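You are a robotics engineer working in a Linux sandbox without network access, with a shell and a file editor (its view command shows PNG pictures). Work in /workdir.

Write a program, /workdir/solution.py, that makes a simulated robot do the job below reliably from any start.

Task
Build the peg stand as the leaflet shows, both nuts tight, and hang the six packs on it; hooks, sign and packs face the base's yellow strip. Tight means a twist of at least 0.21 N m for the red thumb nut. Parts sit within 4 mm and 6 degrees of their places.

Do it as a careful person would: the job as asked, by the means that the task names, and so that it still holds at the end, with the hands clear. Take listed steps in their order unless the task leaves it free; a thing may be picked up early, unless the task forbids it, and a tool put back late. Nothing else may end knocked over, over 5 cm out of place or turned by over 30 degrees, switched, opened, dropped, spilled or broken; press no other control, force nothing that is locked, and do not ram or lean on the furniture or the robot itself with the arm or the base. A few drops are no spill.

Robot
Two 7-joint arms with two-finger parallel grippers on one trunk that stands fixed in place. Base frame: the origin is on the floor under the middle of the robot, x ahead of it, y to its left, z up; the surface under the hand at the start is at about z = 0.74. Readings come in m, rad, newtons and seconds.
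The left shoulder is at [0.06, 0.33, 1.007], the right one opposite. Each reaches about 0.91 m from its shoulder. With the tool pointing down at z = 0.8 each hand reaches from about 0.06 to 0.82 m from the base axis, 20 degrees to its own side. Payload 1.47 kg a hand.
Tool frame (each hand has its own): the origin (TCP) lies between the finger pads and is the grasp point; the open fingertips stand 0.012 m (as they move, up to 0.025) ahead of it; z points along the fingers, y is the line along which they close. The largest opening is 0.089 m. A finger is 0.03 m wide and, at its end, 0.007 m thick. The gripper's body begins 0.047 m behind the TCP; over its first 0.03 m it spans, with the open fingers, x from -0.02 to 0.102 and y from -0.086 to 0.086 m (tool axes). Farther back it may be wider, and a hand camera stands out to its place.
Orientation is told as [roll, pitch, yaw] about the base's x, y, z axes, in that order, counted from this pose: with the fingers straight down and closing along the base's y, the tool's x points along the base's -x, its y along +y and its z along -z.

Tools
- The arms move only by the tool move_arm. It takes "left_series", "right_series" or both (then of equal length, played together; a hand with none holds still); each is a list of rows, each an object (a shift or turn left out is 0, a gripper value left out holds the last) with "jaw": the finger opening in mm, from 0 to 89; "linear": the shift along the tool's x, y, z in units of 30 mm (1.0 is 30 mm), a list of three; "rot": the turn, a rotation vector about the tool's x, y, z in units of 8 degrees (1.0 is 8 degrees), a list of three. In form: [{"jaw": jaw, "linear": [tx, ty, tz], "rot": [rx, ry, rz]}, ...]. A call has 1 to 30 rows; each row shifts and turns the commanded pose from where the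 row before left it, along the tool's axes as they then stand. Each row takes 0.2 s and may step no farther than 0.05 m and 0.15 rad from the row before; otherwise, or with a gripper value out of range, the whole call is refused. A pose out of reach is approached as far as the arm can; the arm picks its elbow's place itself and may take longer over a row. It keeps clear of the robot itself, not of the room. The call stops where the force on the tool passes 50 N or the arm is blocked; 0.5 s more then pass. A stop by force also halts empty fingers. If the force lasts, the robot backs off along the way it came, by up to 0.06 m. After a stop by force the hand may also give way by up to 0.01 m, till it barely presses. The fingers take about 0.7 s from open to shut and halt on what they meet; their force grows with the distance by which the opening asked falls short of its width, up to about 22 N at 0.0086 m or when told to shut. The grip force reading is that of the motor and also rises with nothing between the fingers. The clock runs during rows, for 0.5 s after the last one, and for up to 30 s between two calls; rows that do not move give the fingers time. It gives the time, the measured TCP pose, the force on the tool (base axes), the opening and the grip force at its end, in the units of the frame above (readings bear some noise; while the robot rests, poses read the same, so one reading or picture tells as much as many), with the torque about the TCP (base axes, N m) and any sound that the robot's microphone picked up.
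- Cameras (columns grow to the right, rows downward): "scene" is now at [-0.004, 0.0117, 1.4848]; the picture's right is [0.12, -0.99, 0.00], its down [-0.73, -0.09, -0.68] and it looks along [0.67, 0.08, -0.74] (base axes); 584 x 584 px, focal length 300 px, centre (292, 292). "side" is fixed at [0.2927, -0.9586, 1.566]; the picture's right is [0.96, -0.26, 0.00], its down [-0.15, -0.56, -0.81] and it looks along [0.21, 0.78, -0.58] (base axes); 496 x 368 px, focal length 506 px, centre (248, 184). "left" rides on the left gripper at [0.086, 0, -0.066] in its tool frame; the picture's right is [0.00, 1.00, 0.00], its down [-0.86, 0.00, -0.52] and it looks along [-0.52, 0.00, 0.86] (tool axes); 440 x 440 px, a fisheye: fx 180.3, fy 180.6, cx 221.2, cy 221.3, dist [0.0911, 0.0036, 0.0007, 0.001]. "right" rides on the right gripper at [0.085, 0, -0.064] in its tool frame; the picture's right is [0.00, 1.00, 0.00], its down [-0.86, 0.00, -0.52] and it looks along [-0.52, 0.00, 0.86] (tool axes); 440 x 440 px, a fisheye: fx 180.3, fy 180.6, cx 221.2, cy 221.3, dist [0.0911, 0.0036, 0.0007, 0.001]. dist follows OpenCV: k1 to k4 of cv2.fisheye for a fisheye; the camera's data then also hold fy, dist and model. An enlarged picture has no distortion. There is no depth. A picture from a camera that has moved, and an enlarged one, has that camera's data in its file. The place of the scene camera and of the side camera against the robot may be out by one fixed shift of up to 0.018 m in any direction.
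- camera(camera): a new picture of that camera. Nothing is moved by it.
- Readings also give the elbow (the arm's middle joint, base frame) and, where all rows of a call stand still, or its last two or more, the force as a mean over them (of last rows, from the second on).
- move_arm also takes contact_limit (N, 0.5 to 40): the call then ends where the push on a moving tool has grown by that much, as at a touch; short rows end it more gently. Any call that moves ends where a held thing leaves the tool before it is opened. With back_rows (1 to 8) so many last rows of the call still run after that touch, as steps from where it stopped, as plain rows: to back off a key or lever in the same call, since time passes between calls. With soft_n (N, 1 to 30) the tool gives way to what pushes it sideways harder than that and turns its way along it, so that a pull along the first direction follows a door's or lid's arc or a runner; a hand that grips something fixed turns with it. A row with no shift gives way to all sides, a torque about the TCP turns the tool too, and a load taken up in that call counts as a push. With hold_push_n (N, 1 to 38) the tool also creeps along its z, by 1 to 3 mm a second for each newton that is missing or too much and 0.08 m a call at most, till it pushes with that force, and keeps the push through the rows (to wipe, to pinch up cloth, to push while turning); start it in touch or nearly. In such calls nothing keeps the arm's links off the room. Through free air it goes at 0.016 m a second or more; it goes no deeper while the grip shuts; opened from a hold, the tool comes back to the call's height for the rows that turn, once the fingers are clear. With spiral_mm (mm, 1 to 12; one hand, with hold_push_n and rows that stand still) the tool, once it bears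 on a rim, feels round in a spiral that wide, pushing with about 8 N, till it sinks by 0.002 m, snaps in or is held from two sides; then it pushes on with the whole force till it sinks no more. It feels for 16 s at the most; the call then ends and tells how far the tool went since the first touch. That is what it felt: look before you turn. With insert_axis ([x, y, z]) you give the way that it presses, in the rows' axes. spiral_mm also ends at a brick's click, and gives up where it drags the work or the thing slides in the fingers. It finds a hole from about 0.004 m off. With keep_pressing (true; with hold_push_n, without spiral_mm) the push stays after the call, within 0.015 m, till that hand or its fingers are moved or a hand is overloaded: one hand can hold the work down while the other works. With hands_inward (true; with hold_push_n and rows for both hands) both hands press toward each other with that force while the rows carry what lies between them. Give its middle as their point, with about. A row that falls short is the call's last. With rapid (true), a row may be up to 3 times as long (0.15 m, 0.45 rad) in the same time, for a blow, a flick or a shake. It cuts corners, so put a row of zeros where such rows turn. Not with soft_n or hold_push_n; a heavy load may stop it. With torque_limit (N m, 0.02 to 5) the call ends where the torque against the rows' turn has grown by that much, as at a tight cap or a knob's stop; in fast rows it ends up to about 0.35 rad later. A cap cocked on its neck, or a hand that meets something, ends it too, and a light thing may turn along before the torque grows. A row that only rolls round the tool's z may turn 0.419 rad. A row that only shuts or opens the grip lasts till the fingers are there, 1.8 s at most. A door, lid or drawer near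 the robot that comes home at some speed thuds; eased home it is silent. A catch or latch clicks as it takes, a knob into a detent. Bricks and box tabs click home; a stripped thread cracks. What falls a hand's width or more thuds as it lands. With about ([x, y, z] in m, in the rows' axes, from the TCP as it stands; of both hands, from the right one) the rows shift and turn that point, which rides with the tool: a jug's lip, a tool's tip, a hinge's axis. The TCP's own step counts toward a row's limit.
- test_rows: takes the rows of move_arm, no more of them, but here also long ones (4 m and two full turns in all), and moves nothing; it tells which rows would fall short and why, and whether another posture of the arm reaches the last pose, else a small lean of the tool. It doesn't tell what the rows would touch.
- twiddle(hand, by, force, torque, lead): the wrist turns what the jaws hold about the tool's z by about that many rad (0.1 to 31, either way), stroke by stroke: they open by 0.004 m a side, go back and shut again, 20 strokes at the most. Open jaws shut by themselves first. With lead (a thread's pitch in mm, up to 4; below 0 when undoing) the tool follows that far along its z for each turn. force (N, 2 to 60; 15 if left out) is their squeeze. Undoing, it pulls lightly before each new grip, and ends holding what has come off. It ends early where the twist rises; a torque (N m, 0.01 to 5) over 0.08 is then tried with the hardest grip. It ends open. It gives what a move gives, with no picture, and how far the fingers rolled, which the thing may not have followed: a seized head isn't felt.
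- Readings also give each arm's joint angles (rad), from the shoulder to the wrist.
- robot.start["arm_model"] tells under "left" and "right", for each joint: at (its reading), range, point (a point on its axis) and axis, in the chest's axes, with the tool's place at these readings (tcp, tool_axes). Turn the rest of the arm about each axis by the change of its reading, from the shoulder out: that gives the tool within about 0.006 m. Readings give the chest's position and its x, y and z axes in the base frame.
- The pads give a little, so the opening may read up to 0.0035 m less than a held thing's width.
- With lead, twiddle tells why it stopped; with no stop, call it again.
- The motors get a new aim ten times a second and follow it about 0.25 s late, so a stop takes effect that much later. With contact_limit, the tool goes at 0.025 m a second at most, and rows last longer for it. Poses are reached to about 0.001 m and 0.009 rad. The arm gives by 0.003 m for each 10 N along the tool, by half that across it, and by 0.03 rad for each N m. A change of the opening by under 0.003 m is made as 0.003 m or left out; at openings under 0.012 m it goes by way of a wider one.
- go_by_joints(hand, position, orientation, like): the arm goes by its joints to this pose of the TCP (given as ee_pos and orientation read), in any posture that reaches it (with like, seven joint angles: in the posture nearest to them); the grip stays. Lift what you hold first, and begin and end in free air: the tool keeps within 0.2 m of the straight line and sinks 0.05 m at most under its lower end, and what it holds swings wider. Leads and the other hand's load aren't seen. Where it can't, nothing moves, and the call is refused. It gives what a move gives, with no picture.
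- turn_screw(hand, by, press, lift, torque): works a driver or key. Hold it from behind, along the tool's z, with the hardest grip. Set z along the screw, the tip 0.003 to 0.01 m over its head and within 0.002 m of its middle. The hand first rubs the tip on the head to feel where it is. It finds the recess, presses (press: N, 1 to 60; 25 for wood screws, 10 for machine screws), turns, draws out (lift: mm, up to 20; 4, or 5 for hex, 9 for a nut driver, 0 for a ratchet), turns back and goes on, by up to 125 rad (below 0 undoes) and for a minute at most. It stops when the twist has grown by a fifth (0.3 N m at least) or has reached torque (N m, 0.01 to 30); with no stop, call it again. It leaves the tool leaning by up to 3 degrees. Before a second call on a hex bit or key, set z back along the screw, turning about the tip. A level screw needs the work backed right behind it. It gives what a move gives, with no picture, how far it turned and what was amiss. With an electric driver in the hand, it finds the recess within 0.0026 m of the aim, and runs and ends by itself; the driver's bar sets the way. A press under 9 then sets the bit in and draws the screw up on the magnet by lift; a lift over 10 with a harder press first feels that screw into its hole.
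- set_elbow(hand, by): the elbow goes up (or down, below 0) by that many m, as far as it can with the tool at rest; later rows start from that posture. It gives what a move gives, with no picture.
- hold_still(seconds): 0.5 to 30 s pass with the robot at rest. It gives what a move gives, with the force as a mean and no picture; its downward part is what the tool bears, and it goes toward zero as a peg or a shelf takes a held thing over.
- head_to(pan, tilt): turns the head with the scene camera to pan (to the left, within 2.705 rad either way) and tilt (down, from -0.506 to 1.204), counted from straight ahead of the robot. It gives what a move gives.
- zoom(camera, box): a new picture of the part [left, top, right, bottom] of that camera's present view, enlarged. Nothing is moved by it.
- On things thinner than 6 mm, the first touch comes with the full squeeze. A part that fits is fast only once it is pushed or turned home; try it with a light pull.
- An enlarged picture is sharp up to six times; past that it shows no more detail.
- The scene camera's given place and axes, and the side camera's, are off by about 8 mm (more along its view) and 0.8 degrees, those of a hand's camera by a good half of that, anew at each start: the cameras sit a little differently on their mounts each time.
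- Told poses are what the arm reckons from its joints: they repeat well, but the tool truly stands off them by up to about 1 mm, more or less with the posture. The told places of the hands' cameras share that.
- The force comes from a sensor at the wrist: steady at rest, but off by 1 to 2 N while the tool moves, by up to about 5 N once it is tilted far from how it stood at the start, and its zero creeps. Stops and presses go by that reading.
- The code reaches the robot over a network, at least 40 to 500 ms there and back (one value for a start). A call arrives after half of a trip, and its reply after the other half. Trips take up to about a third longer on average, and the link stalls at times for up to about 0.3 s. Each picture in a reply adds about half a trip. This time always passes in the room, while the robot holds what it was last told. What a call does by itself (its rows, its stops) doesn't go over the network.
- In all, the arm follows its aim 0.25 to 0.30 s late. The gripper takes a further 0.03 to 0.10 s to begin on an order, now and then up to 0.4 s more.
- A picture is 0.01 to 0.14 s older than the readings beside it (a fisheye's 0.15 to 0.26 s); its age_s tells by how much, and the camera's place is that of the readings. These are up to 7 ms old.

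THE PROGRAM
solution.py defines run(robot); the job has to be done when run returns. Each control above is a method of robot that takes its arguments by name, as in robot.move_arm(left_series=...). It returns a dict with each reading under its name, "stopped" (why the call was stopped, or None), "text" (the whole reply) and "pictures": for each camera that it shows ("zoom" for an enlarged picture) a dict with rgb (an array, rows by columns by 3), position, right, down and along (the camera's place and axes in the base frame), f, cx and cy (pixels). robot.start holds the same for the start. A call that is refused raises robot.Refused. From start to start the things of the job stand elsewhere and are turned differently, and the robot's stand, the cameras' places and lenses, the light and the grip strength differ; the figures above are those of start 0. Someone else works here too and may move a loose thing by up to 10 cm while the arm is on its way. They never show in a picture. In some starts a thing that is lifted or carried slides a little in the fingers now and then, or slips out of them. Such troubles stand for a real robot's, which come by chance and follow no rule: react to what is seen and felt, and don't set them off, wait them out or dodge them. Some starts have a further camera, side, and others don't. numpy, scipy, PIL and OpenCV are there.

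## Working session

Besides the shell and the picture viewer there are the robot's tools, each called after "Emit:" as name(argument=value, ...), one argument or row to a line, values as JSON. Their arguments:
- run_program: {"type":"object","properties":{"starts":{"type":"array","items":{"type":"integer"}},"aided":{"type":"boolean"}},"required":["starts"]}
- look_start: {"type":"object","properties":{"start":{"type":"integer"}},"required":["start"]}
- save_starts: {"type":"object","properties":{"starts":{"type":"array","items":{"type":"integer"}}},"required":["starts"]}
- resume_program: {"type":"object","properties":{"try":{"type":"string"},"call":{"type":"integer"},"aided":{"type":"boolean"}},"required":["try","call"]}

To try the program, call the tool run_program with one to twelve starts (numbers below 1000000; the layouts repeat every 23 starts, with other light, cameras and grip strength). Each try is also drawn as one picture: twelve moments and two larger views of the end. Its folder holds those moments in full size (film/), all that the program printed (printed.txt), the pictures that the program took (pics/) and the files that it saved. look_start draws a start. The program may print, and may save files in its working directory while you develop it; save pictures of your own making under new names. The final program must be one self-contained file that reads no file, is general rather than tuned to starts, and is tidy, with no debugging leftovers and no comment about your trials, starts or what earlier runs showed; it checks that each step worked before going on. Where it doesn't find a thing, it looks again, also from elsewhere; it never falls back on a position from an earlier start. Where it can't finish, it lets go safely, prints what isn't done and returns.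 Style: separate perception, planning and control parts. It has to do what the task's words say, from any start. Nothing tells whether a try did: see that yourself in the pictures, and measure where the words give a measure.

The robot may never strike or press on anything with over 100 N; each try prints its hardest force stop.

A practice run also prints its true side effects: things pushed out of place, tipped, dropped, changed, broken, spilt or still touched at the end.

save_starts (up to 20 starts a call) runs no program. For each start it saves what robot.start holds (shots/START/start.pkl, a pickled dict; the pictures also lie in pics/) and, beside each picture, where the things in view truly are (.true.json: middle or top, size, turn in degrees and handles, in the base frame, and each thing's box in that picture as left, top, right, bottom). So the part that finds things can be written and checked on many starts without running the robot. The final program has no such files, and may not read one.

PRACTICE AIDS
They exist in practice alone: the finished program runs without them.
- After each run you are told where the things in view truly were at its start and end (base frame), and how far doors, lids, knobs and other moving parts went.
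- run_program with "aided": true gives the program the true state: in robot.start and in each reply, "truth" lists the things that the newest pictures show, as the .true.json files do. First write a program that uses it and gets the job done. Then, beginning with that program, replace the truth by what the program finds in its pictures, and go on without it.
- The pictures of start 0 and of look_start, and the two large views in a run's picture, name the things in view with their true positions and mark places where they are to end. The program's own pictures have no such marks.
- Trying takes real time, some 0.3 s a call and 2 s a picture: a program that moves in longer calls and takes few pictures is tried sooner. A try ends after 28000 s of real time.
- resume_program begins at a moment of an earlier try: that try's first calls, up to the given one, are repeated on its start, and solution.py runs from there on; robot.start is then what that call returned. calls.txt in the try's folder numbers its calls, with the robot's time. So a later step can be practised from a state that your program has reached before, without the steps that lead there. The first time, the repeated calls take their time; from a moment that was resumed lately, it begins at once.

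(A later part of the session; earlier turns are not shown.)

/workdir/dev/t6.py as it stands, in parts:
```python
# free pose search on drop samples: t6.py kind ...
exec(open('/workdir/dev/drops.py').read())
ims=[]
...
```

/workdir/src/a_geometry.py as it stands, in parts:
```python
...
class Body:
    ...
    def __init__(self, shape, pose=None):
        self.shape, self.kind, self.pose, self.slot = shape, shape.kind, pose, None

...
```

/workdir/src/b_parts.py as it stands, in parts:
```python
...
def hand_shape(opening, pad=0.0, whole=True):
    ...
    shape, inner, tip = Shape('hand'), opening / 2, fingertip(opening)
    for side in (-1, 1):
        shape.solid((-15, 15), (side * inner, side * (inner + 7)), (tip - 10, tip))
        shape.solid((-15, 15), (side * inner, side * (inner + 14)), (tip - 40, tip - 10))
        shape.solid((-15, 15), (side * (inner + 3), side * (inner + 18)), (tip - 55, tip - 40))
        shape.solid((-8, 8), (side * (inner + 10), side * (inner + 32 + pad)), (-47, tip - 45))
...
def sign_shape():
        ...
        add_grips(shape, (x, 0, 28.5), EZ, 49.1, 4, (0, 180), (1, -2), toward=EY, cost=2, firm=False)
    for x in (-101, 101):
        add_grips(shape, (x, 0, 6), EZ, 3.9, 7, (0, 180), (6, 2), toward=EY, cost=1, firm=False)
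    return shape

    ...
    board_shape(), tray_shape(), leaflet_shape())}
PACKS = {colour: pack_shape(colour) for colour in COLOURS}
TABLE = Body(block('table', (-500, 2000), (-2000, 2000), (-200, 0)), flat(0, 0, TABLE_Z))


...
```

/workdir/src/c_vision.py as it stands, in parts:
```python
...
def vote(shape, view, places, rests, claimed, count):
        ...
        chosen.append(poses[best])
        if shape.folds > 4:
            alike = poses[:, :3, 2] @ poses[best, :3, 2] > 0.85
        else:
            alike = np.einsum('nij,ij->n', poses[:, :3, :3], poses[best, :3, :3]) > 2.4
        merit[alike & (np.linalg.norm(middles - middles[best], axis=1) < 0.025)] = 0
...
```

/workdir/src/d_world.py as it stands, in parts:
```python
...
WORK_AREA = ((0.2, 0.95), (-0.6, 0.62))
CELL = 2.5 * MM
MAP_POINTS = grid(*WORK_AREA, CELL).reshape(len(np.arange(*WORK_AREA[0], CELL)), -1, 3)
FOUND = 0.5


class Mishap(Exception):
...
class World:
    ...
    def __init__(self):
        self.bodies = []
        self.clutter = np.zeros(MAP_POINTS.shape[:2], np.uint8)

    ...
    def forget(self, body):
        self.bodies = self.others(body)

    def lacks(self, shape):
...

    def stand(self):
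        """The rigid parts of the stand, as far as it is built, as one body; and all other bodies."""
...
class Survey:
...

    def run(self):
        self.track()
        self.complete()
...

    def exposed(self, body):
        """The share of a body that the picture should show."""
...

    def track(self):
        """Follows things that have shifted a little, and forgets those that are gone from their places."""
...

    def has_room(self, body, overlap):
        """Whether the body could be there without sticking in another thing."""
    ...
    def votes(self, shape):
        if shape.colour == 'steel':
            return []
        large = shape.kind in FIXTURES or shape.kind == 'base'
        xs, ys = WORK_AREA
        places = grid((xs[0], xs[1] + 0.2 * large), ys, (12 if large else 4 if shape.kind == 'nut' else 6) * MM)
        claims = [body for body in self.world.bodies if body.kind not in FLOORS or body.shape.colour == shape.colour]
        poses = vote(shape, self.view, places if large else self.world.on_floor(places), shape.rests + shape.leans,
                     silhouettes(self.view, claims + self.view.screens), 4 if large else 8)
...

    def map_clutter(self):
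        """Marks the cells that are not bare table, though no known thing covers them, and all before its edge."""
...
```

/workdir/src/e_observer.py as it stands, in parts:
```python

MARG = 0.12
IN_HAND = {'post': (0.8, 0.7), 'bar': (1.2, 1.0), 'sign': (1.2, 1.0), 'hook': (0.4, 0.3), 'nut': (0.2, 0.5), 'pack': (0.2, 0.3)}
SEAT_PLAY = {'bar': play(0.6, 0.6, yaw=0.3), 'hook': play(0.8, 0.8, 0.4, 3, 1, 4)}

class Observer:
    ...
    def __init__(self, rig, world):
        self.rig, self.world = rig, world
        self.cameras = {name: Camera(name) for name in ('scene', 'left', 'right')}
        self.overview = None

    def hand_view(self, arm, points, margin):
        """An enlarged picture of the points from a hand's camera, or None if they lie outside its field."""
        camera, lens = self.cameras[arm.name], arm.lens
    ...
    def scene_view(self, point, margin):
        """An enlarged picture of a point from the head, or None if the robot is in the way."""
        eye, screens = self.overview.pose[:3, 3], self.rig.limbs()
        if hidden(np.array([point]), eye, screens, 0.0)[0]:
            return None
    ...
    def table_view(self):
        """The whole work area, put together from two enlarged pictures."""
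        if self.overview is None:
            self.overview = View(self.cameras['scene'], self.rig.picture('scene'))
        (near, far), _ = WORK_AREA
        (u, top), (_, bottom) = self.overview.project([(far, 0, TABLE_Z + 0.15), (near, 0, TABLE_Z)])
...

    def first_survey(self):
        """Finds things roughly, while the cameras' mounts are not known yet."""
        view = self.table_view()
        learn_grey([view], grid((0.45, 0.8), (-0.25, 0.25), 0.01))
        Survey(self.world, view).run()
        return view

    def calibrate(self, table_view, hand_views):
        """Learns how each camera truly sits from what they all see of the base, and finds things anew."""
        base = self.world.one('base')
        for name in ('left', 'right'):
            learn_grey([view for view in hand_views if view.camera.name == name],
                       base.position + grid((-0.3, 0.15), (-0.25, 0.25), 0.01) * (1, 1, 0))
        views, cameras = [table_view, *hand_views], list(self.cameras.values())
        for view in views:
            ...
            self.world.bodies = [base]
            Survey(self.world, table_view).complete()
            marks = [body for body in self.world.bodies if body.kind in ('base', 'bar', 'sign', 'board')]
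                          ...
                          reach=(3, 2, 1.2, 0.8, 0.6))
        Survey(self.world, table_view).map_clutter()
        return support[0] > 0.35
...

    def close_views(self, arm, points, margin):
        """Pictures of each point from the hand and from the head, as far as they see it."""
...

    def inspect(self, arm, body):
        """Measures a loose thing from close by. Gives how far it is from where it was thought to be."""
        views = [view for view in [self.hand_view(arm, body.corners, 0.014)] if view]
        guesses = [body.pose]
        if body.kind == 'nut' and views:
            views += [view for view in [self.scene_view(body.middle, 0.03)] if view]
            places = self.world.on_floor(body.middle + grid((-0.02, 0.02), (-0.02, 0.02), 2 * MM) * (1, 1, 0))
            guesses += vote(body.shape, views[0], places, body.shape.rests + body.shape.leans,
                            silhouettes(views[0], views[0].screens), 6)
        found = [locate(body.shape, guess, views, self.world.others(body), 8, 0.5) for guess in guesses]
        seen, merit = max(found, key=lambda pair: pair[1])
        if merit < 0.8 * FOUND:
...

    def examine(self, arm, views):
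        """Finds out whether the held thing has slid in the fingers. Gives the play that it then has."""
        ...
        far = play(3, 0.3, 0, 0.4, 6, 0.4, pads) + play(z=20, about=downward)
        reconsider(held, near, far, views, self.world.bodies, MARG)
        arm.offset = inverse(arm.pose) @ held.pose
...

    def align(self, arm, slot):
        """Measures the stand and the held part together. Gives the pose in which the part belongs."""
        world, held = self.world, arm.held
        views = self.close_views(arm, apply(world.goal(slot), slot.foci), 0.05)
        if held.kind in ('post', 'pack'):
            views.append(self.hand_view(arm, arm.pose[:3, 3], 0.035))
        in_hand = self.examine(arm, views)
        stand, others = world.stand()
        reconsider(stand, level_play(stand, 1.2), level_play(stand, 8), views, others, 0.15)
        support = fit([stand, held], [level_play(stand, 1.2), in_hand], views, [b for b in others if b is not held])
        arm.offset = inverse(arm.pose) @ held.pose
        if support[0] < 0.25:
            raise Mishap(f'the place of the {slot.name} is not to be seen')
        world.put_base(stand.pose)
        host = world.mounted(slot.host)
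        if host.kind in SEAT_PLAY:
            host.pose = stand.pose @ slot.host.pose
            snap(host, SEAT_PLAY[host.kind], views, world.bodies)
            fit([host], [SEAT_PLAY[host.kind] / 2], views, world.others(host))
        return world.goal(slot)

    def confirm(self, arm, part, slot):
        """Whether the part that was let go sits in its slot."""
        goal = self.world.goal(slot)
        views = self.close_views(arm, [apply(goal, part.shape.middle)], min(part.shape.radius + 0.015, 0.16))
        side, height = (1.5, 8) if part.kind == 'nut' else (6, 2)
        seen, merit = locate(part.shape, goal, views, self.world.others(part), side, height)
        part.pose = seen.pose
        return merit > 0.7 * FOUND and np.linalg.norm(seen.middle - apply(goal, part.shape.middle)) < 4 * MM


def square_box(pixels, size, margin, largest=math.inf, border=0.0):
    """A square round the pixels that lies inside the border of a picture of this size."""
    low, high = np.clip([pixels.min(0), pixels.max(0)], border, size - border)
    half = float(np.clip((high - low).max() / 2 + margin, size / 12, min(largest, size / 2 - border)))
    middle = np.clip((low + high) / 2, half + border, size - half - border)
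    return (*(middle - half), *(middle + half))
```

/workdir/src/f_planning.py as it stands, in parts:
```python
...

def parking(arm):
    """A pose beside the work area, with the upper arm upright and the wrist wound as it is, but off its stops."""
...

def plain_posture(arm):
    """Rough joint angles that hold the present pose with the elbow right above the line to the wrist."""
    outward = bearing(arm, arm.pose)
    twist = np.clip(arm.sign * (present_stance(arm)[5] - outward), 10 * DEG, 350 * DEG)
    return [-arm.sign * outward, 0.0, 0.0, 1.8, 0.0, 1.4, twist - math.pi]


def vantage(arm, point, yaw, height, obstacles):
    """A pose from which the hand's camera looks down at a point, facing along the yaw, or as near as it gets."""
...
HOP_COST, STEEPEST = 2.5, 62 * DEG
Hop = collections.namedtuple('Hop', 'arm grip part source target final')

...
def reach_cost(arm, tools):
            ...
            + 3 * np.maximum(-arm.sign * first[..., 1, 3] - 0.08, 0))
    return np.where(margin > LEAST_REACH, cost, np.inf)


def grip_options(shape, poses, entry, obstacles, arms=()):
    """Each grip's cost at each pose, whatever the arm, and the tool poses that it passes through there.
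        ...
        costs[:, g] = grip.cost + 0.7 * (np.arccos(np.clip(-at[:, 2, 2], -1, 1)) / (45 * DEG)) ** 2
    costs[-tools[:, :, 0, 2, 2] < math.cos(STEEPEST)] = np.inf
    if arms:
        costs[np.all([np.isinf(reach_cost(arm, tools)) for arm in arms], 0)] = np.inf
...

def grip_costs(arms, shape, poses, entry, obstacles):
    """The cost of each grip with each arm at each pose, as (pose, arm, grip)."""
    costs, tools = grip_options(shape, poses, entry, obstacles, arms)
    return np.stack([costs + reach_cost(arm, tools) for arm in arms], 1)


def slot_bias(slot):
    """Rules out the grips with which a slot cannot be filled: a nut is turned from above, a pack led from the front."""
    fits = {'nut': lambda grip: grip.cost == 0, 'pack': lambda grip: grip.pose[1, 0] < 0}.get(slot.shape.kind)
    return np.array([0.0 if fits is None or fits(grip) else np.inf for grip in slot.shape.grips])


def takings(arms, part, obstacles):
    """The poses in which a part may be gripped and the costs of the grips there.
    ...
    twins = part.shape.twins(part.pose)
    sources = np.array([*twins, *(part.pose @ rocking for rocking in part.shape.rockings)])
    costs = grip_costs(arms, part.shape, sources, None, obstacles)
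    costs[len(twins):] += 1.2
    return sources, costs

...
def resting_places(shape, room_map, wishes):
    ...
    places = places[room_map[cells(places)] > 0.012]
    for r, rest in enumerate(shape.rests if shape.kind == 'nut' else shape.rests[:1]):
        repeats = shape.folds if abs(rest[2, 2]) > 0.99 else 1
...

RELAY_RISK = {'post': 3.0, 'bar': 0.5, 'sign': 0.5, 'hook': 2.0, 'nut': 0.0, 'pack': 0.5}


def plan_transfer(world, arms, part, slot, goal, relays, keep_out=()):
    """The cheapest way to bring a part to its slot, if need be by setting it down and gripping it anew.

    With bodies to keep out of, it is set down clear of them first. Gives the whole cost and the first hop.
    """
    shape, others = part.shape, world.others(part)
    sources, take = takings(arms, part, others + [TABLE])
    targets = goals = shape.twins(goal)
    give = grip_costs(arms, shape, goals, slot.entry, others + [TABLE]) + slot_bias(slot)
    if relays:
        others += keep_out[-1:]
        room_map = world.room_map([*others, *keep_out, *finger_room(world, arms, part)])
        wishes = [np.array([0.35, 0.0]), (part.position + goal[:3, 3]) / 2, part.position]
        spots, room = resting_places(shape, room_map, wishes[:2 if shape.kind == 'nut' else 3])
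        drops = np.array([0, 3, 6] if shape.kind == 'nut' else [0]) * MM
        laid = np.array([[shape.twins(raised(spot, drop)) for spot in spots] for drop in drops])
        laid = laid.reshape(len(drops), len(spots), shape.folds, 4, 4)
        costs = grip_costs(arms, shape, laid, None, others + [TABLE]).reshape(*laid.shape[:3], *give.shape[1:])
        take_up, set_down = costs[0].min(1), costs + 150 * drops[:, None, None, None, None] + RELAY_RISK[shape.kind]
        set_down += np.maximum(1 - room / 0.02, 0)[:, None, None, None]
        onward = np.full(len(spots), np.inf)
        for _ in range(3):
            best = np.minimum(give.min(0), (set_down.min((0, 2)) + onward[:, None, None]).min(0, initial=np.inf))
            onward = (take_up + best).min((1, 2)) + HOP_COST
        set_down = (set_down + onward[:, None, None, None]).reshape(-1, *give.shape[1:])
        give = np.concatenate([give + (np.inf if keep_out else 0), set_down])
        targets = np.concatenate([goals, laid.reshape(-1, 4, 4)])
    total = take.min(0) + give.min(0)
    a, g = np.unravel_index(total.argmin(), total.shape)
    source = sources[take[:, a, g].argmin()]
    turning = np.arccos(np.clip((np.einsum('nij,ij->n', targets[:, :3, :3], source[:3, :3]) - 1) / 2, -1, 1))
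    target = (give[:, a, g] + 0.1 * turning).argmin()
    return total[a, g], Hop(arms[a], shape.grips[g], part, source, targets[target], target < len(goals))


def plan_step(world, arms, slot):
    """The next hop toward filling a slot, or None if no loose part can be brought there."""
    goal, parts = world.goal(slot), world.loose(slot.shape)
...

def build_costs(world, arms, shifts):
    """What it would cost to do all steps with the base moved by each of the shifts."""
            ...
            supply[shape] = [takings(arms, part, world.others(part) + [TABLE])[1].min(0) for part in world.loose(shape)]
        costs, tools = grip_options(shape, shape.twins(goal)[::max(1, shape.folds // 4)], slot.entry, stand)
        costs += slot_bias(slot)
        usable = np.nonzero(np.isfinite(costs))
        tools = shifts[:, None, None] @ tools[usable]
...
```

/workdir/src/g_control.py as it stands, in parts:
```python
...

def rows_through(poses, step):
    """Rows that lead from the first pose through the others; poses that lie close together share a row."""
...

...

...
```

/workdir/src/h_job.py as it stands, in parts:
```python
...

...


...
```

```bash
cd /workdir && python3 - <<'E'
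exec(open('dev/ed.py').read())
sub('b',"""    for x in (-101, 101):
        add_grips(shape, (x, 0, 6), EZ, 3.9, 7, (0, 180), (6, 2), toward=EY, cost=1, firm=False)
""","""    for side in (-1, 1):
        add_grips(shape, (side * 92, 0, 6), EZ, 3.9, 6, (0, 180), (-3.5,), toward=EY, cost=1.3, firm=False)
        add_grips(shape, (side * 130, 0, 4), EZ, 8.1, 5, both_ways(0, 30, 150) + [180], (6, 0), toward=EY, cost=1, firm=False)
""")
sub('b',"PACKS = {colour: pack_shape(colour) for colour in COLOURS}\n","PACKS = {colour: pack_shape(colour) for colour in COLOURS}\nPARTS = [*PACKS.values(), *(SHAPES[kind] for kind in ('bar', 'sign', 'post', 'hook', 'nut'))]\n")
# ---------------- world
sub('d',"FOUND = 0.5\n","FOUND = 0.5\nPERCHES = {'nut': ((3, 3, 10), 12), 'pack': ((10, 50, 8), 25)}  # how far off it still is on its stud or hook (mm, degrees)\n")
sub('d',"        self.bodies = []\n        self.clutter","        self.bodies, self.last_seen = [], {}\n        self.clutter")
sub('d','''        self.bodies = self.others(body)
''','''        """Gives up a belief, but remembers where to look for the thing."""
        self.bodies, self.last_seen[body.shape] = self.others(body), body
''')
sub('d','''    def stand(self):''','''    def misfit(self, part, slot):
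        """How far a part's middle is from where it belongs, in the slot's axes, and how far it is turned."""
        goal = self.goal(slot)
        angle = min(gap(goal, twin)[1] for twin in part.shape.twins(part.pose))
        return apply(inverse(goal), part.middle) - part.shape.middle, lean_of(part.pose) if part.kind == 'nut' else angle

    def sits(self, part, slot, tolerance=3 * MM):
        offset, angle = self.misfit(part, slot)
        return np.linalg.norm(offset) < tolerance and angle < tolerance / MM * 2 * DEG

    def perched(self, slot):
        """The loose nut or pack that is already on the slot's stud or hook, if there is one."""
        for part in self.loose(slot.shape) if slot.shape.kind in PERCHES else ():
            (offset, angle), (reach, turned) = self.misfit(part, slot), PERCHES[part.kind]
            if np.all(np.abs(offset) / MM < reach) and angle < turned * DEG:
                return part
        return None

    def stand(self):''')
between('d',"    def run(self):\n        self.track()","    def exposed",'''    def discover(self):
        """Looks for all things but the nuts, which are too small for it; the large things first."""
        for kind in ('base', *FIXTURES):
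            self.seek(SHAPES[kind])
        for at_home, shape in itertools.product((True, True, False), PARTS):
            if shape.kind not in ('hook', 'nut') or at_home:
                self.seek(shape, at_home)

    def update(self):
        """Follows things that have shifted a little, and forgets those that are gone from their places."""
        world = self.world
        for body in [body for body in world.bodies if body.slot is None and self.exposed(body) > 0.5]:
            seen, merit = locate(body.shape, body.pose, [self.view], world.others(body), 7)
            shifted = merit > FOUND and np.abs(seen.corners - body.corners).max() > 5 * MM and body.kind != 'nut'
            if body.kind == 'base' and (shifted or merit < FOUND):
                world.put_base(seen.pose if shifted else self.base_anew())
            elif merit < 0.7 * FOUND:
                world.forget(body)
            elif shifted:
                body.pose = seen.pose
        if [kind for kind in FIXTURES if self.seek(SHAPES[kind]) and kind != 'leaflet']:
            for shape in PARTS:
                self.seek(shape, at_home=True)

    def base_anew(self):
        """Where the base is found when it is looked for all over the table."""
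        rest = World()
        rest.bodies = [body for body in self.world.bodies if body.kind != 'base' and body.slot is None]
        Survey(rest, self.view).seek(SHAPES['base'])
        return (rest.one('base') or self.world.one('base')).pose

''')
between('d',"    def track(self):","    def has_room",'''    def seek(self, shape, at_home=False):
        """Adds missing things of a shape, from where they are supplied or from anywhere. Gives how many."""
        lacking, rough = self.world.lacks(shape), not at_home and shape.radius > 0.1
        guesses = [] if lacking <= 0 else self.homes(shape) if at_home else self.votes(shape)
        found = [locate(shape, guess, [self.view], self.world.bodies, 20 if rough else 9, rough=rough)
                 for guess in guesses if self.has_room(Body(shape, guess), 12 * MM)]
        for body, merit in sorted(found, key=lambda pair: 0.08 * min(lean_of(pair[0].pose), 1) - pair[1]):
            if merit > FOUND and self.world.lacks(shape) > 0 and self.has_room(body, 6 * MM):
                self.world.bodies.append(body)
        return lacking - self.world.lacks(shape)

''')
sub('d','''        if shape.colour == 'steel':
            return []
''','')
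sub('d',"(12 if large else 4 if shape.kind == 'nut' else 6) * MM","(12 if large else 6) * MM")
sub('d',"shape.rests + shape.leans,","shape.rests,")
sub('d','''    def map_clutter(self):''','''    def clues(self, shape, changed=0.0):
        """Points over which the picture shows the shape's colour unexplained, or newly; the clearest first."""
        view, world = self.view, self.world
        known = silhouettes(view, [body for body in world.bodies if body.kind not in FLOORS])
        known = cv2.dilate(known.astype(np.float32), np.ones((7, 7), np.uint8))
        signs = changed * (1 - 0.75 * known) + 0.3 * (1 - known) * (shape.colour != 'steel')
        signs *= view.colour(shape.colour) * ~silhouettes(view, view.screens)
        eye, axes = view.pose[:3, 3], view.pose[:3, :3]
        size = shape.radius * view.f * -axes[2, 2] / (eye[2] - TABLE_Z)
        signs = cv2.GaussianBlur(signs.astype(np.float32), (0, 0), 0.5 * size, borderType=cv2.BORDER_CONSTANT)
        for _ in range(20):
            _, clearness, _, pixel = cv2.minMaxLoc(signs)
            sight = axes @ np.r_[(pixel - view.centre) / view.f, 1]
            ray = eye + np.outer((np.arange(TABLE_Z, TABLE_Z + 0.22, 0.002) - eye[2]) / min(sight[2], -0.01), sight)
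            cv2.circle(signs, pixel, int(1.5 * size), 0, -1)
            if clearness > 0.02 and np.all((ray[0, :2] > SEARCH_AREA[0]) & (ray[0, :2] < SEARCH_AREA[1])):
                floor = ray[np.argmax(ray[:, 2] >= world.on_floor(ray)[:, 2])]
                top = ray[np.argmin(hidden(ray, eye, world.bodies, 0.0))]
                yield from [floor, top] if top[2] > floor[2] + 0.03 else [floor]

    def map_clutter(self):''')
sub('d',"CELL = 2.5 * MM","SEARCH_AREA = ((0.2, -0.72), (0.92, 0.72))\nCELL = 2.5 * MM")
sub('c','''        if shape.folds > 4:
            alike = poses[:, :3, 2] @ poses[best, :3, 2] > 0.85
        else:
            alike = np.einsum''','''        alike = np.einsum''')
# ---------------- observer
between('e',"MARG = 0.12","SEAT_PLAY","""IN_HAND = {'post': (0.8, 0.7), 'bar': (1.2, 1.0), 'sign': (1.2, 1.0),  # usual shift and pivot in the fingers (mm, degrees)
           'hook': (0.4, 0.3), 'nut': (0.2, 0.5), 'pack': (0.2, 0.3)}
""")
sub('e',"'hook': play(0.8, 0.8, 0.4, 3, 1, 4)}","'hook': play(0.8, 0, 0.4, 3, 1, 4)}")
sub('e','''        self.cameras = {name: Camera(name) for name in ('scene', 'left', 'right')}
        self.overview = None
''','''        self.cameras = {name: Camera(name) for name in ('scene', 'left', 'right')}
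        self.overview = self.table = None
        self.complete_in = {}
        self.random = np.random.default_rng(0)
''')
sub('e','''        """An enlarged picture of a point from the head, or None if the robot is in the way."""''','''        """An enlarged picture of a point from the head, or None if the robot hides all of it."""''')
sub('e',"if hidden(np.array([point]), eye, screens, 0.0)[0]:","if hidden(point + 0.6 * margin * np.array([0 * EX, EX, -EX, EY, -EY]), eye, screens, 0.0).all():")
between('e',"        if self.overview is None:","        (near, far), _","")
between('e',"    def first_survey","    def calibrate",'''    def first_survey(self):
        """Finds things roughly, while the cameras' mounts are not known yet."""
        self.world.bodies = []
        for camera in self.cameras.values():
            camera.mount = np.eye(4)
        self.overview = View(self.cameras['scene'], self.rig.picture('scene'))
        self.table = self.table_view()
        learn_grey([self.table], grid((0.45, 0.8), (-0.25, 0.25), 0.01))
        Survey(self.world, self.table).discover()

''')
sub('e',"def calibrate(self, table_view, hand_views):","def calibrate(self, hand_views):")
sub('e',"[table_view, *hand_views]","[self.table, *hand_views]")
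sub('e',"Survey(self.world, table_view).complete()","Survey(self.world, self.table).discover()")
between('e',"        Survey(self.world, table_view).map_clutter()","    def close_views",'''        self.complete_in = dict.fromkeys(PARTS, self.table)
        return support[0] > 0.35

    def map_clutter(self):
        Survey(self.world, self.table).map_clutter()

    def survey(self):
        self.table = self.table_view()
        Survey(self.world, self.table).update()
        self.complete_in.update({shape: self.table for shape in PARTS if not self.world.lacks(shape)})

    def head_clues(self, shape):
        """Where a missing part may be, going by the head's picture and by where it was last."""
        clues = list(itertools.islice(
            Survey(self.world, self.table).clues(shape, self.table.changes(self.complete_in[shape])), 4))
        if last := self.world.last_seen.get(shape):
            sight = self.table.pose[:3, 3] - last.middle
            clues.insert(int(last.airborne), last.middle - sight / sight[2] * np.ptp(last.corners[:, 2]) / 2)
        return clues

    def hand_clues(self, arm, shape, point):
        view = self.hand_view(arm, point, 0.3)
        return list(itertools.islice(Survey(self.world, view).clues(shape), 2)) if view else []

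    def study(self, shape, point, views):
        """Looks in several views for a part that lies anyhow near a point. Gives whether it is there."""
        changed = self.table.changes(self.complete_in[shape])
        body, merit = any_pose(shape, views, point, self.world.bodies,
                               lambda points: self.table.sample(self.table.project(points), changed), self.random)
        if merit > 0.9 * FOUND:
            self.world.bodies.append(body)
            self.world.last_seen.pop(shape, None)
        return merit > 0.9 * FOUND

''')
between('e',"    def inspect","    def examine",'''    def inspect(self, arm, body):
        """Measures a loose thing from close by."""
        views = [self.hand_view(arm, body.corners, 0.014)]
        if body.shape.radius > 0.1:
            views.append(self.scene_view(body.middle, body.shape.radius + 0.02))
        seen, merit = locate(body.shape, body.pose, [view for view in views if view], self.world.others(body), 8, 0.5)
        if merit < 0.8 * FOUND:
            raise Mishap(f'the {body.kind} is not where it was')
        body.pose = seen.pose

''')
sub('e',"views, self.world.bodies, MARG)","views, self.world.bodies, 0.12)")
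between('e',"    def align","def square_box",'''    def align(self, arm, slot):
        """Measures the stand and the held part together. Gives the pose in which the part belongs."""
        world, held = self.world, arm.held
        stand, others = world.stand()
        views = self.close_views(arm, apply(world.goal(slot), slot.foci), 0.05)
        if held.kind in ('post', 'pack'):
            views.append(self.hand_view(arm, arm.pose[:3, 3], 0.035))
        in_hand = self.examine(arm, views)
        whole = [view for view in [self.scene_view(stand.middle, 0.19)] if view]
        if held.kind == 'pack':
            reconsider(stand, level_play(stand, 1.2), level_play(stand, 8), whole, others, 0.2, shift=True)
            fit([held], [in_hand], views, world.others(held))
        else:
            reconsider(stand, level_play(stand, 1.2), level_play(stand, 8), views + whole, others, 0.15)
            support = fit([stand, held], [level_play(stand, 1.2), in_hand], views, [b for b in others if b is not held])
            if min(support) < 0.2:
                raise Mishap(f'the {slot.name} and its place are not to be seen together')
        arm.offset = inverse(arm.pose) @ held.pose
        world.put_base(stand.pose)
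        host = world.mounted(slot.host)
        if host.kind in SEAT_PLAY:
            host.pose = stand.pose @ slot.host.pose
            snap(host, SEAT_PLAY[host.kind], views, world.bodies)
            fit([host], [SEAT_PLAY[host.kind] / 2], views, world.others(host))
        return world.goal(slot)

    def confirm(self, arm, part, slot):
        """Whether the part that was let go sits in its slot."""
        goal = self.world.goal(slot)
        views = self.close_views(arm, [apply(goal, part.shape.middle)], min(part.shape.radius + 0.015, 0.16))
        side, height = (1.5, 8) if part.kind == 'nut' else (6, 2)
        seen, merit = locate(part.shape, goal, views, self.world.others(part), side, height)
        return merit > 0.7 * FOUND and self.world.sits(seen, slot, 3.5 * MM)

    def review(self, parts):
        """Those of the mounted parts that the head no longer sees in their slots."""
        view, astray = self.scene_view(self.world.stand()[0].middle, 0.16), []
        for part in parts if view else ():
            seen, merit = locate(part.shape, part.pose, [view], self.world.others(part), 6)
            if merit < 0.5 * FOUND or not self.world.sits(seen, part.slot, 4 * MM):
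                astray.append(part)
        return astray


''')
sub('e',", 0.2, shift=True)",", 0.2)")
sub('a',"self.shape, self.kind, self.pose, self.slot = shape, shape.kind, pose, None","self.shape, self.kind, self.pose, self.slot, self.airborne = shape, shape.kind, pose, None, False")
# ---------------- planning
sub('f',"Hop = collections.namedtuple('Hop', 'arm grip part source target final')","HOPELESS = 50.0\nHop = collections.namedtuple('Hop', 'arm grip part source target onto')")
sub('f','''    return np.where(margin > LEAST_REACH, cost, np.inf)''','''    for failed in arm.failures:
        cost += 1.5 * (np.abs((first - failed) * (1, 1, 1, 25)).max((-1, -2)) < 0.15)
    return np.where(margin > LEAST_REACH, cost, np.inf)''')
sub('f',"def grip_options(shape, poses, entry, obstacles, arms=()):","def grip_options(shape, poses, entry, obstacles, arms=(), bias=0.0):")
sub('f',"    costs[-tools[:, :, 0, 2, 2] < math.cos(STEEPEST)] = np.inf\n","    costs += bias\n    costs[-tools[:, :, 0, 2, 2] < math.cos(STEEPEST)] = np.inf\n")
sub('f',"def grip_costs(arms, shape, poses, entry, obstacles):","def grip_costs(arms, shape, poses, entry, obstacles, bias=0.0):")
sub('f',"grip_options(shape, poses, entry, obstacles, arms)\n","grip_options(shape, poses, entry, obstacles, arms, bias)\n")
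between('f',"def slot_bias","def takings",'''def slot_bias(slot):
    """Rules out the grips with which a slot cannot be filled; a pack is led with the camera in front of it."""
    return np.array([0.0 if grip.firm and (slot.shape.kind != 'pack' or grip.pose[1, 0] < 0) else np.inf
                     for grip in slot.shape.grips])


''')
sub('f','''    sources = np.array([*twins, *(part.pose @ rocking for rocking in part.shape.rockings)])
    costs = grip_costs(arms, part.shape, sources, None, obstacles)
    costs[len(twins):] += 1.2
''','''    rockings = part.shape.rockings if lean_of(part.pose) < 8 * DEG else []
    sources = np.array([*twins, *(part.pose @ rocking for rocking in rockings)])
    costs = grip_costs(arms, part.shape, sources, None, obstacles)
    costs[len(twins):] += [1.2 if grip.cost == 0 else np.inf for grip in part.shape.grips]
''')
sub('f',"enumerate(shape.rests if shape.kind == 'nut' else shape.rests[:1]):","enumerate(shape.rests):")
between('f',"RELAY_RISK = ","def build_costs",'''RELAY_RISK = {'post': 3.0, 'bar': 0.5, 'sign': 0.5, 'hook': 2.0, 'nut': 0.0, 'pack': 0.5}


def hands_clash(shape):
    """For each two grips on a shape, whether two hands in them would come too close."""
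    hand, tools = hand_shape(30, 6.0), np.array([grip.pose for grip in shape.grips])
    return np.array([separation(tools, hand.solids, [Body(hand, tool)]) < 0.012 for tool in tools])


class Transfer:
    """The ways to bring a part to its slot: straight there, or by setting it down or handing it over first.

    `costs` tells for each target, arm and grip what is left to pay once the part is held like that.
    """

    def __init__(self, world, arms, part, slot, goal):
        self.world, self.arms, self.part, self.goal = world, arms, part, goal
        self.obstacles = world.others(part) + [TABLE]
        self.targets = part.shape.twins(goal)
        self.costs = grip_costs(arms, part.shape, self.targets, slot.entry, self.obstacles, slot_bias(slot))
        self.onto = np.array(['slot'] * len(self.targets))

    def add(self, onto, targets, costs):
        self.targets = np.concatenate([self.targets, targets.reshape(-1, 4, 4)])
        self.costs = np.concatenate([self.costs, costs.reshape(-1, *self.costs.shape[1:])])
        self.onto = np.r_[self.onto, [onto] * (len(self.costs) - len(self.onto))]

    def with_relays(self, keep_out=()):
        """Adds places on the table, outside the given bodies, at which the part can be gripped anew."""
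        part, shape = self.part, self.part.shape
        room_map = self.world.room_map([*self.world.others(part), *keep_out, *finger_room(self.world, self.arms, part)])
        wishes = [np.array([0.35, 0.0]), (part.position + self.goal[:3, 3]) / 2, part.position]
        spots, room = resting_places(shape, room_map, wishes[:2 if shape.kind == 'nut' else 3])
        drops = np.array([0, 3, 6] if shape.kind == 'nut' else [0]) * MM
        laid = np.array([[shape.twins(raised(spot, drop)) for spot in spots] for drop in drops])
        laid = laid.reshape(len(drops), len(spots), shape.folds, 4, 4)
        costs = grip_costs(self.arms, shape, laid, None, [*self.obstacles, *keep_out[-1:]])
        costs = costs.reshape(*laid.shape[:3], *self.costs.shape[1:])
        risk = np.maximum(1 - room / 0.02, 0) + np.where(laid[0, :, 0, 2, 2] > 0.9, RELAY_RISK[shape.kind], 0.3)
        take_up, set_down = costs[0].min(1), costs + (150 * drops[:, None] + risk)[..., None, None, None]
        onward = np.full(len(spots), HOPELESS)
        for _ in range(4):
            best = np.minimum(self.costs.min(0), (set_down.min((0, 2)) + onward[:, None, None]).min(0, initial=np.inf))
            onward = np.minimum((take_up + best).min((1, 2)) + HOP_COST, HOPELESS)
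        self.add('table', laid, set_down + onward[:, None, None, None])
        return self

    def with_hand_overs(self):
        """Adds poses in the air in which the other hand can take a long part over."""
        shape = self.part.shape
        if shape.kind in ('bar', 'sign'):
            poses = np.array([twin for x, yaw, roll in itertools.product((0.38, 0.46), range(0, 360, 30), (-45, 45))
                              for twin in shape.twins(flat(x, 0, 0.99, yaw * DEG) @ spin(EX, roll * DEG))])
            costs = grip_costs(self.arms, shape, poses, None, self.obstacles)
            lean = (poses[:, None] @ [grip.pose for grip in shape.grips])[..., 1, 2]
            costs += np.stack([np.where(-arm.sign * lean > 0.4, 0, np.inf) for arm in self.arms], 1)
            onward = (costs + self.costs.min(0))[:, ::-1, None] + np.where(hands_clash(shape), np.inf, HOP_COST)
            self.add('air', poses, costs + onward.min(-1))
        return self

    def cheapest(self, sources, take, onto):
        """The whole cost and the first hop, given the costs of taking the part as (source, arm, grip)."""
        give = np.where(np.isin(self.onto, onto)[:, None, None], self.costs, np.inf)
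        total = take.min(0) + give.min(0)
        a, g = np.unravel_index(total.argmin(), total.shape)
        source = sources[take[:, a, g].argmin()]
        turning = np.arccos(np.clip((np.einsum('nij,ij->n', self.targets[:, :3, :3], source[:3, :3]) - 1) / 2, -1, 1))
        k = (give[:, a, g] + 0.1 * turning).argmin()
        return total[a, g], Hop(self.arms[a], self.part.shape.grips[g], self.part, source, self.targets[k], self.onto[k])

    def from_rest(self, onto=('slot', 'table', 'air')):
        return self.cheapest(*takings(self.arms, self.part, self.obstacles), onto)

    def from_other_hand(self, giver):
        sources, take = takings(self.arms, self.part, [*self.obstacles, Body(hand_shape(30, 6.0), giver.pose)])
        take[:, self.arms.index(giver)] = np.inf
        return self.cheapest(sources, take, ('slot', 'table'))

    def from_own_hand(self, arm):
        take = np.full((1, *self.costs.shape[1:]), np.inf)
        take[0, self.arms.index(arm), [grip is arm.grip for grip in self.part.shape.grips]] = 0
        return self.cheapest([self.part.pose], take, 'table')


def best_hop(plans, limit=HOPELESS):
    cost, hop = min(plans, key=lambda plan: plan[0], default=(np.inf, None))
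    return hop if cost < limit else None


def next_transfer(world, arms, part, base_pose=None):
    """The transfer of a part to the next free slot of its kind."""
    slot = next(slot for slot in STEPS if slot.shape is part.shape and not world.mounted(slot))
    return Transfer(world, arms, part, slot, (world.one('base').pose if base_pose is None else base_pose) @ slot.pose)


def plan_reseating(world, arms, part, slot):
    """A grip on a nut or pack that is on its stud or hook, to bring it home from there; or None."""
    sources, obstacles = part.shape.twins(part.pose), world.others(part)
    costs = grip_costs(arms, part.shape, sources, [UP], obstacles, slot_bias(slot))
    if part.kind == 'pack':
        costs += grip_costs(arms, part.shape, world.goal(slot), [UP], obstacles)
    k, a, g = np.unravel_index(costs.argmin(), costs.shape)
    return best_hop([(costs[k, a, g], Hop(arms[a], part.shape.grips[g], part, sources[k], world.goal(slot), 'seat'))])


def plan_step(world, arms, slot):
    """The next hop toward filling a slot, or None if no loose part can be brought there."""
    if part := world.perched(slot):
        return plan_reseating(world, arms, part, slot)
    transfers = [Transfer(world, arms, part, slot, world.goal(slot)) for part in world.loose(slot.shape)]
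    return (best_hop([transfer.from_rest() for transfer in transfers], 2 * HOP_COST)
            or best_hop([transfer.with_relays().with_hand_overs().from_rest() for transfer in transfers]))


def plan_clearing(world, arms, parts, sweep):
    """A hop that takes one of the parts out of the way of the base's sweep, or None."""
    return best_hop([next_transfer(world, arms, part, sweep[-1].pose).with_relays(sweep).from_rest('table')
                     for part in parts])


''')
sub('f',"""slot.entry, stand)
        costs += slot_bias(slot)
""","""slot.entry, stand,
                                    bias=slot_bias(slot))
""")
# ---------------- control
sub('g',"        self.held = self.grip = self.offset = None\n","        self.held = self.grip = self.offset = None\n        self.failures = []\n")
between('g',"    def change_posture","    def settle",'''    def swing_to(self, pose, like):
        """Goes by the joints to a pose, in the posture nearest to these angles, where the robot allows it."""
        orientation = Rotation.from_matrix(pose[:3, :3] @ FINGERS_DOWN).as_euler('xyz')
        with contextlib.suppress(self.rig.robot.Refused):
            self.rig.call('go_by_joints', hand=self.name, position=pose[:3, 3].tolist(),
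                          orientation=orientation.tolist(), like=[float(angle) for angle in like])

''')
sub('g','''        twists = [twist_between(a, b) for a, b in zip(way, way[1:])]
        rows = [{'linear': (t[:3] / ROW_SHIFT).tolist(), 'rot': (t[3:] / ROW_TURN).tolist()} for t in twists]
        reply = self.rig.robot.test_rows(**{self.name + '_series': rows})
''','''        reply = self.rig.robot.test_rows(**{self.name + '_series': [row_between(a, b) for a, b in zip(way, way[1:])]})
''')
sub('g','''        for k in range(count):
            twist = twist_between(blend(last, pose, k / count), blend(last, pose, (k + 1) / count))
            rows.append({'linear': (twist[:3] / ROW_SHIFT).tolist(), 'rot': (twist[3:] / ROW_TURN).tolist()})
''','''        rows += [row_between(blend(last, pose, k / count), blend(last, pose, (k + 1) / count)) for k in range(count)]
''')
sub('g','''def rows_through(''','''def row_between(a, b):
    twist = twist_between(a, b)
    return {'linear': (twist[:3] / ROW_SHIFT).tolist(), 'rot': (twist[3:] / ROW_TURN).tolist()}


def rows_through(''')
between('f',"def plain_posture","def vantage",'''def plain_posture(arm):
    """Rough joint angles for the parking pose with the elbow right above the line to the wrist."""
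    outward = bearing(arm, parking(arm))
    return [-arm.sign * outward, 0.0, 0.0, 1.8, 0.0, 1.4, parking_twist(arm) - math.pi]


''')
between('f',"def parking(arm)","def plain_posture",'''def parking_twist(arm):
    return np.clip(arm.sign * (present_stance(arm)[5] - bearing(arm, arm.pose)), 60 * DEG, 290 * DEG)


def parking(arm):
    """A pose beside the work area, with the upper arm upright and the wrist wound as it is, but off its stops."""
    outward = arm.sign * 30 * DEG
    return frame(arm.shoulder + (0.47 * math.cos(outward), 0.47 * math.sin(outward), 0.06),
                 tool_axes(outward + arm.sign * parking_twist(arm)))


''')
E
cat > dev/t7.py <<'E'
# which drop samples have a plan
exec(open('/workdir/dev/drops.py').read())
P=pickle.load(open('/workdir/dev/drop_poses.pkl','rb'))
for f in FILES:
    d=sample(f); kind=d['shape'].kind
    if sys.argv[1:] and kind not in sys.argv[1:] and d['name'] not in sys.argv[1:]: continue
    job=d['job']; w=job.world; b=Body(d['shape'],P[d['name']]); w.bodies.append(b); t0=time.time()
    slot=next(s for s in STEPS if s.shape is b.shape); base=w.one('base')
    for s in STEPS[1:STEPS.index(slot)]:
        p=(w.loose(s.shape) or [Body(s.shape)])[0]
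        if p not in w.bodies: w.bodies.append(p)
        p.pose,p.slot=base.pose@s.pose,s
    T=next_transfer(w,job.rig.arms,b); c,h=T.from_rest()
    if c>5: c,h=T.with_relays().with_hand_overs().from_rest()
    tk=takings(job.rig.arms,b,T.obstacles)[1]
    print(d['name'],d['key'],(b.middle*1000).round(),'l%.0f'%(lean_of(b.pose)/DEG),'clr %.0f'%(1000*b.clearance(w.others(b))),'take %.1f'%tk.min(),'cost %.1f'%c,(h.arm.name,str(h.onto),h.grip.width,'l%.0f'%(lean_of(h.target)/DEG)) if c<50 else '','%.0fs'%(time.time()-t0))
E
OMP_NUM_THREADS=1 python3 dev/t7.py 2>&1 | sort -k2,2 -s | sed 's/  */ /g'
```

```text
234/d05 bar [461. 77. 754.] l3 clr -0 take 2.0 cost 3.9 ('left', 'slot', 20.1, 'l0') 0s
239/d05 bar [489. 81. 758.] l2 clr -0 take 0.3 cost 0.3 ('left', 'slot', 24.7, 'l0') 0s
244/d05 bar [469. 35. 753.] l146 clr -0 take inf cost inf 3s
248/d05 bar [549. 30. 771.] l5 clr 1 take 0.0 cost 0.0 ('left', 'slot', 24.7, 'l0') 0s
234/d10 blue [ 614. -165. 752.] l90 clr 21 take 1.2 cost 13.4 ('right', 'table', 55.1, 'l90') 5s
239/d10 blue [585. -81. 778.] l74 clr 0 take 2.6 cost 15.6 ('right', 'table', 55.1, 'l90') 5s
244/d10 blue [ 569. -129. 768.] l90 clr -0 take inf cost inf 4s
248/d10 blue [ 542. -125. 795.] l51 clr 3 take 1.1 cost 1.8 ('left', 'slot', 55.1, 'l0') 0s
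251/d10 blue [654. -18. 761.] l90 clr 0 take inf cost inf 3s
234/d02 green [407. 130. 756.] l100 clr 21 take 1.0 cost 9.3 ('left', 'table', 55.1, 'l0') 4s
234/d11 green [385. 142. 752.] l90 clr 23 take 1.0 cost 8.1 ('left', 'table', 55.1, 'l0') 4s
239/d02 green [ 465. -236. 774.] l90 clr -2 take inf cost inf 5s
239/d11 green [465. -31. 765.] l114 clr 20 take 1.0 cost 8.0 ('left', 'table', 55.1, 'l0') 5s
244/d02 green [573. 105. 762.] l91 clr -0 take inf cost inf 4s
244/d11 green [527. 78. 794.] l50 clr 1 take 1.5 cost 13.5 ('left', 'table', 55.1, 'l90') 4s
248/d02 green [461. -91. 751.] l90 clr 11 take 1.0 cost 8.4 ('left', 'table', 55.1, 'l0') 4s
248/d11 green [ 554. -200. 799.] l0 clr 1 take 0.0 cost 0.7 ('right', 'slot', 55.1, 'l0') 0s
251/d02 green [559. 50. 805.] l0 clr 1 take 0.1 cost 0.8 ('right', 'slot', 55.1, 'l0') 0s
251/d11 green [586. 52. 805.] l0 clr 1 take 0.3 cost 1.0 ('right', 'slot', 55.1, 'l0') 0s
234/d00 hook [615. 194. 751.] l84 clr -1 take inf cost inf 2s
234/d03 hook [464. 256. 767.] l172 clr -1 take 1.6 cost 53.1 2s
234/d08 hook [470. 104. 769.] l58 clr -0 take 0.1 cost 1.5 ('left', 'slot', 26.4, 'l0') 0s
239/d00 hook [512. 207. 771.] l49 clr -8 take inf cost inf 3s
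239/d03 hook [413. 155. 751.] l61 clr -0 take 1.3 cost 5.7 ('right', 'slot', 26.4, 'l0') 3s
239/d08 hook [533. 185. 775.] l40 clr -12 take 3.6 cost inf 2s
244/d00 hook [502. 219. 750.] l91 clr 13 take 1.6 cost 6.8 ('left', 'slot', 26.4, 'l0') 3s
244/d03 hook [457. 151. 749.] l86 clr -1 take 1.7 cost 11.4 ('left', 'table', 26.4, 'l90') 2s
248/d00 hook [575. 622. 751.] l90 clr 30 take 1.3 cost 10.9 ('left', 'table', 26.4, 'l90') 3s
248/d03 hook [508. 151. 762.] l2 clr 1 take 3.0 cost inf 2s
248/d08 hook [469. 199. 749.] l89 clr 3 take 2.1 cost 11.8 ('left', 'table', 26.4, 'l90') 2s
251/d00 hook [597. 187. 752.] l85 clr 1 take inf cost inf 2s
251/d03 hook [595. 191. 751.] l88 clr -1 take 2.7 cost 12.8 ('left', 'table', 26.4, 'l90') 2s
251/d08 hook [486. 413. 747.] l88 clr 22 take 1.6 cost 10.6 ('left', 'table', 26.4, 'l0') 2s
239/d04 nut [488. 254. 749.] l3 clr 3 take 1.0 cost 4.8 ('left', 'table', 28.1, 'l0') 6s
244/d04 nut [506. 476. 749.] l177 clr 24 take 0.5 cost 14.8 ('left', 'table', 28.1, 'l90') 6s
248/d04 nut [700. 387. 756.] l89 clr 30 take 0.2 cost 10.3 ('left', 'table', 28.1, 'l90') 6s
251/d04 nut [639. 658. 749.] l1 clr 30 take 0.1 cost 0.1 ('left', 'slot', 28.1, 'l0') 0s
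234/d06 pink [ 523. -110. 779.] l78 clr -0 take 1.3 cost 12.8 ('right', 'table', 21.3, 'l90') 5s
239/d06 pink [ 466. -115. 769.] l80 clr 2 take 1.1 cost 5.0 ('right', 'table', 55.1, 'l0') 5s
244/d06 pink [564. 20. 761.] l90 clr -1 take inf cost inf 4s
248/d06 pink [439. 26. 800.] l45 clr 16 take 0.9 cost 1.8 ('left', 'slot', 55.1, 'l0') 0s
251/d06 pink [ 570. -123. 805.] l1 clr 1 take 0.1 cost 0.9 ('right', 'slot', 55.1, 'l0') 0s
234/d01 post [548. 231. 843.] l0 clr 0 take 0.0 cost 0.0 ('left', 'slot', 16.1, 'l0') 0s
234/d09 post [624. 168. 764.] l88 clr 0 take 1.1 cost 10.1 ('left', 'table', 16.1, 'l90') 1s
239/d01 post [515. 151. 761.] l90 clr 0 take 1.7 cost 10.7 ('left', 'table', 16.1, 'l90') 1s
239/d09 post [638. -89. 775.] l110 clr 1 take 0.8 cost 4.1 ('right', 'slot', 16.1, 'l0') 0s
244/d01 post [514. 285. 843.] l0 clr 0 take 0.0 cost 0.0 ('left', 'slot', 16.1, 'l0') 0s
244/d09 post [661. -15. 751.] l91 clr 12 take 0.8 cost 4.8 ('right', 'slot', 16.1, 'l0') 0s
248/d01 post [640. 235. 749.] l90 clr 9 take 1.0 cost 9.7 ('left', 'table', 16.1, 'l90') 2s
248/d09 post [562. 122. 759.] l90 clr 1 take 0.8 cost 4.5 ('left', 'slot', 16.1, 'l0') 0s
251/d01 post [685. 187. 831.] l0 clr 2 take 0.0 cost 0.0 ('left', 'slot', 16.1, 'l0') 0s
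251/d09 post [712. 76. 750.] l90 clr 7 take 2.2 cost 11.5 ('left', 'table', 16.1, 'l90') 1s
234/d07 sign [523. 32. 757.] l97 clr -1 take 2.7 cost 8.3 ('right', 'air', 8.1, 'l45') 6s
239/d07 sign [550. 88. 788.] l5 clr 0 take inf cost inf 6s
244/d07 sign [557. 47. 793.] l1 clr 7 take inf cost inf 6s
248/d07 sign [506. 44. 793.] l5 clr 6 take 2.2 cost 7.3 ('left', 'table', 2.9, 'l0') 6s
251/d07 sign [543. -12. 758.] l93 clr 1 take 1.0 cost 6.2 ('right', 'air', 8.1, 'l45') 5s
```

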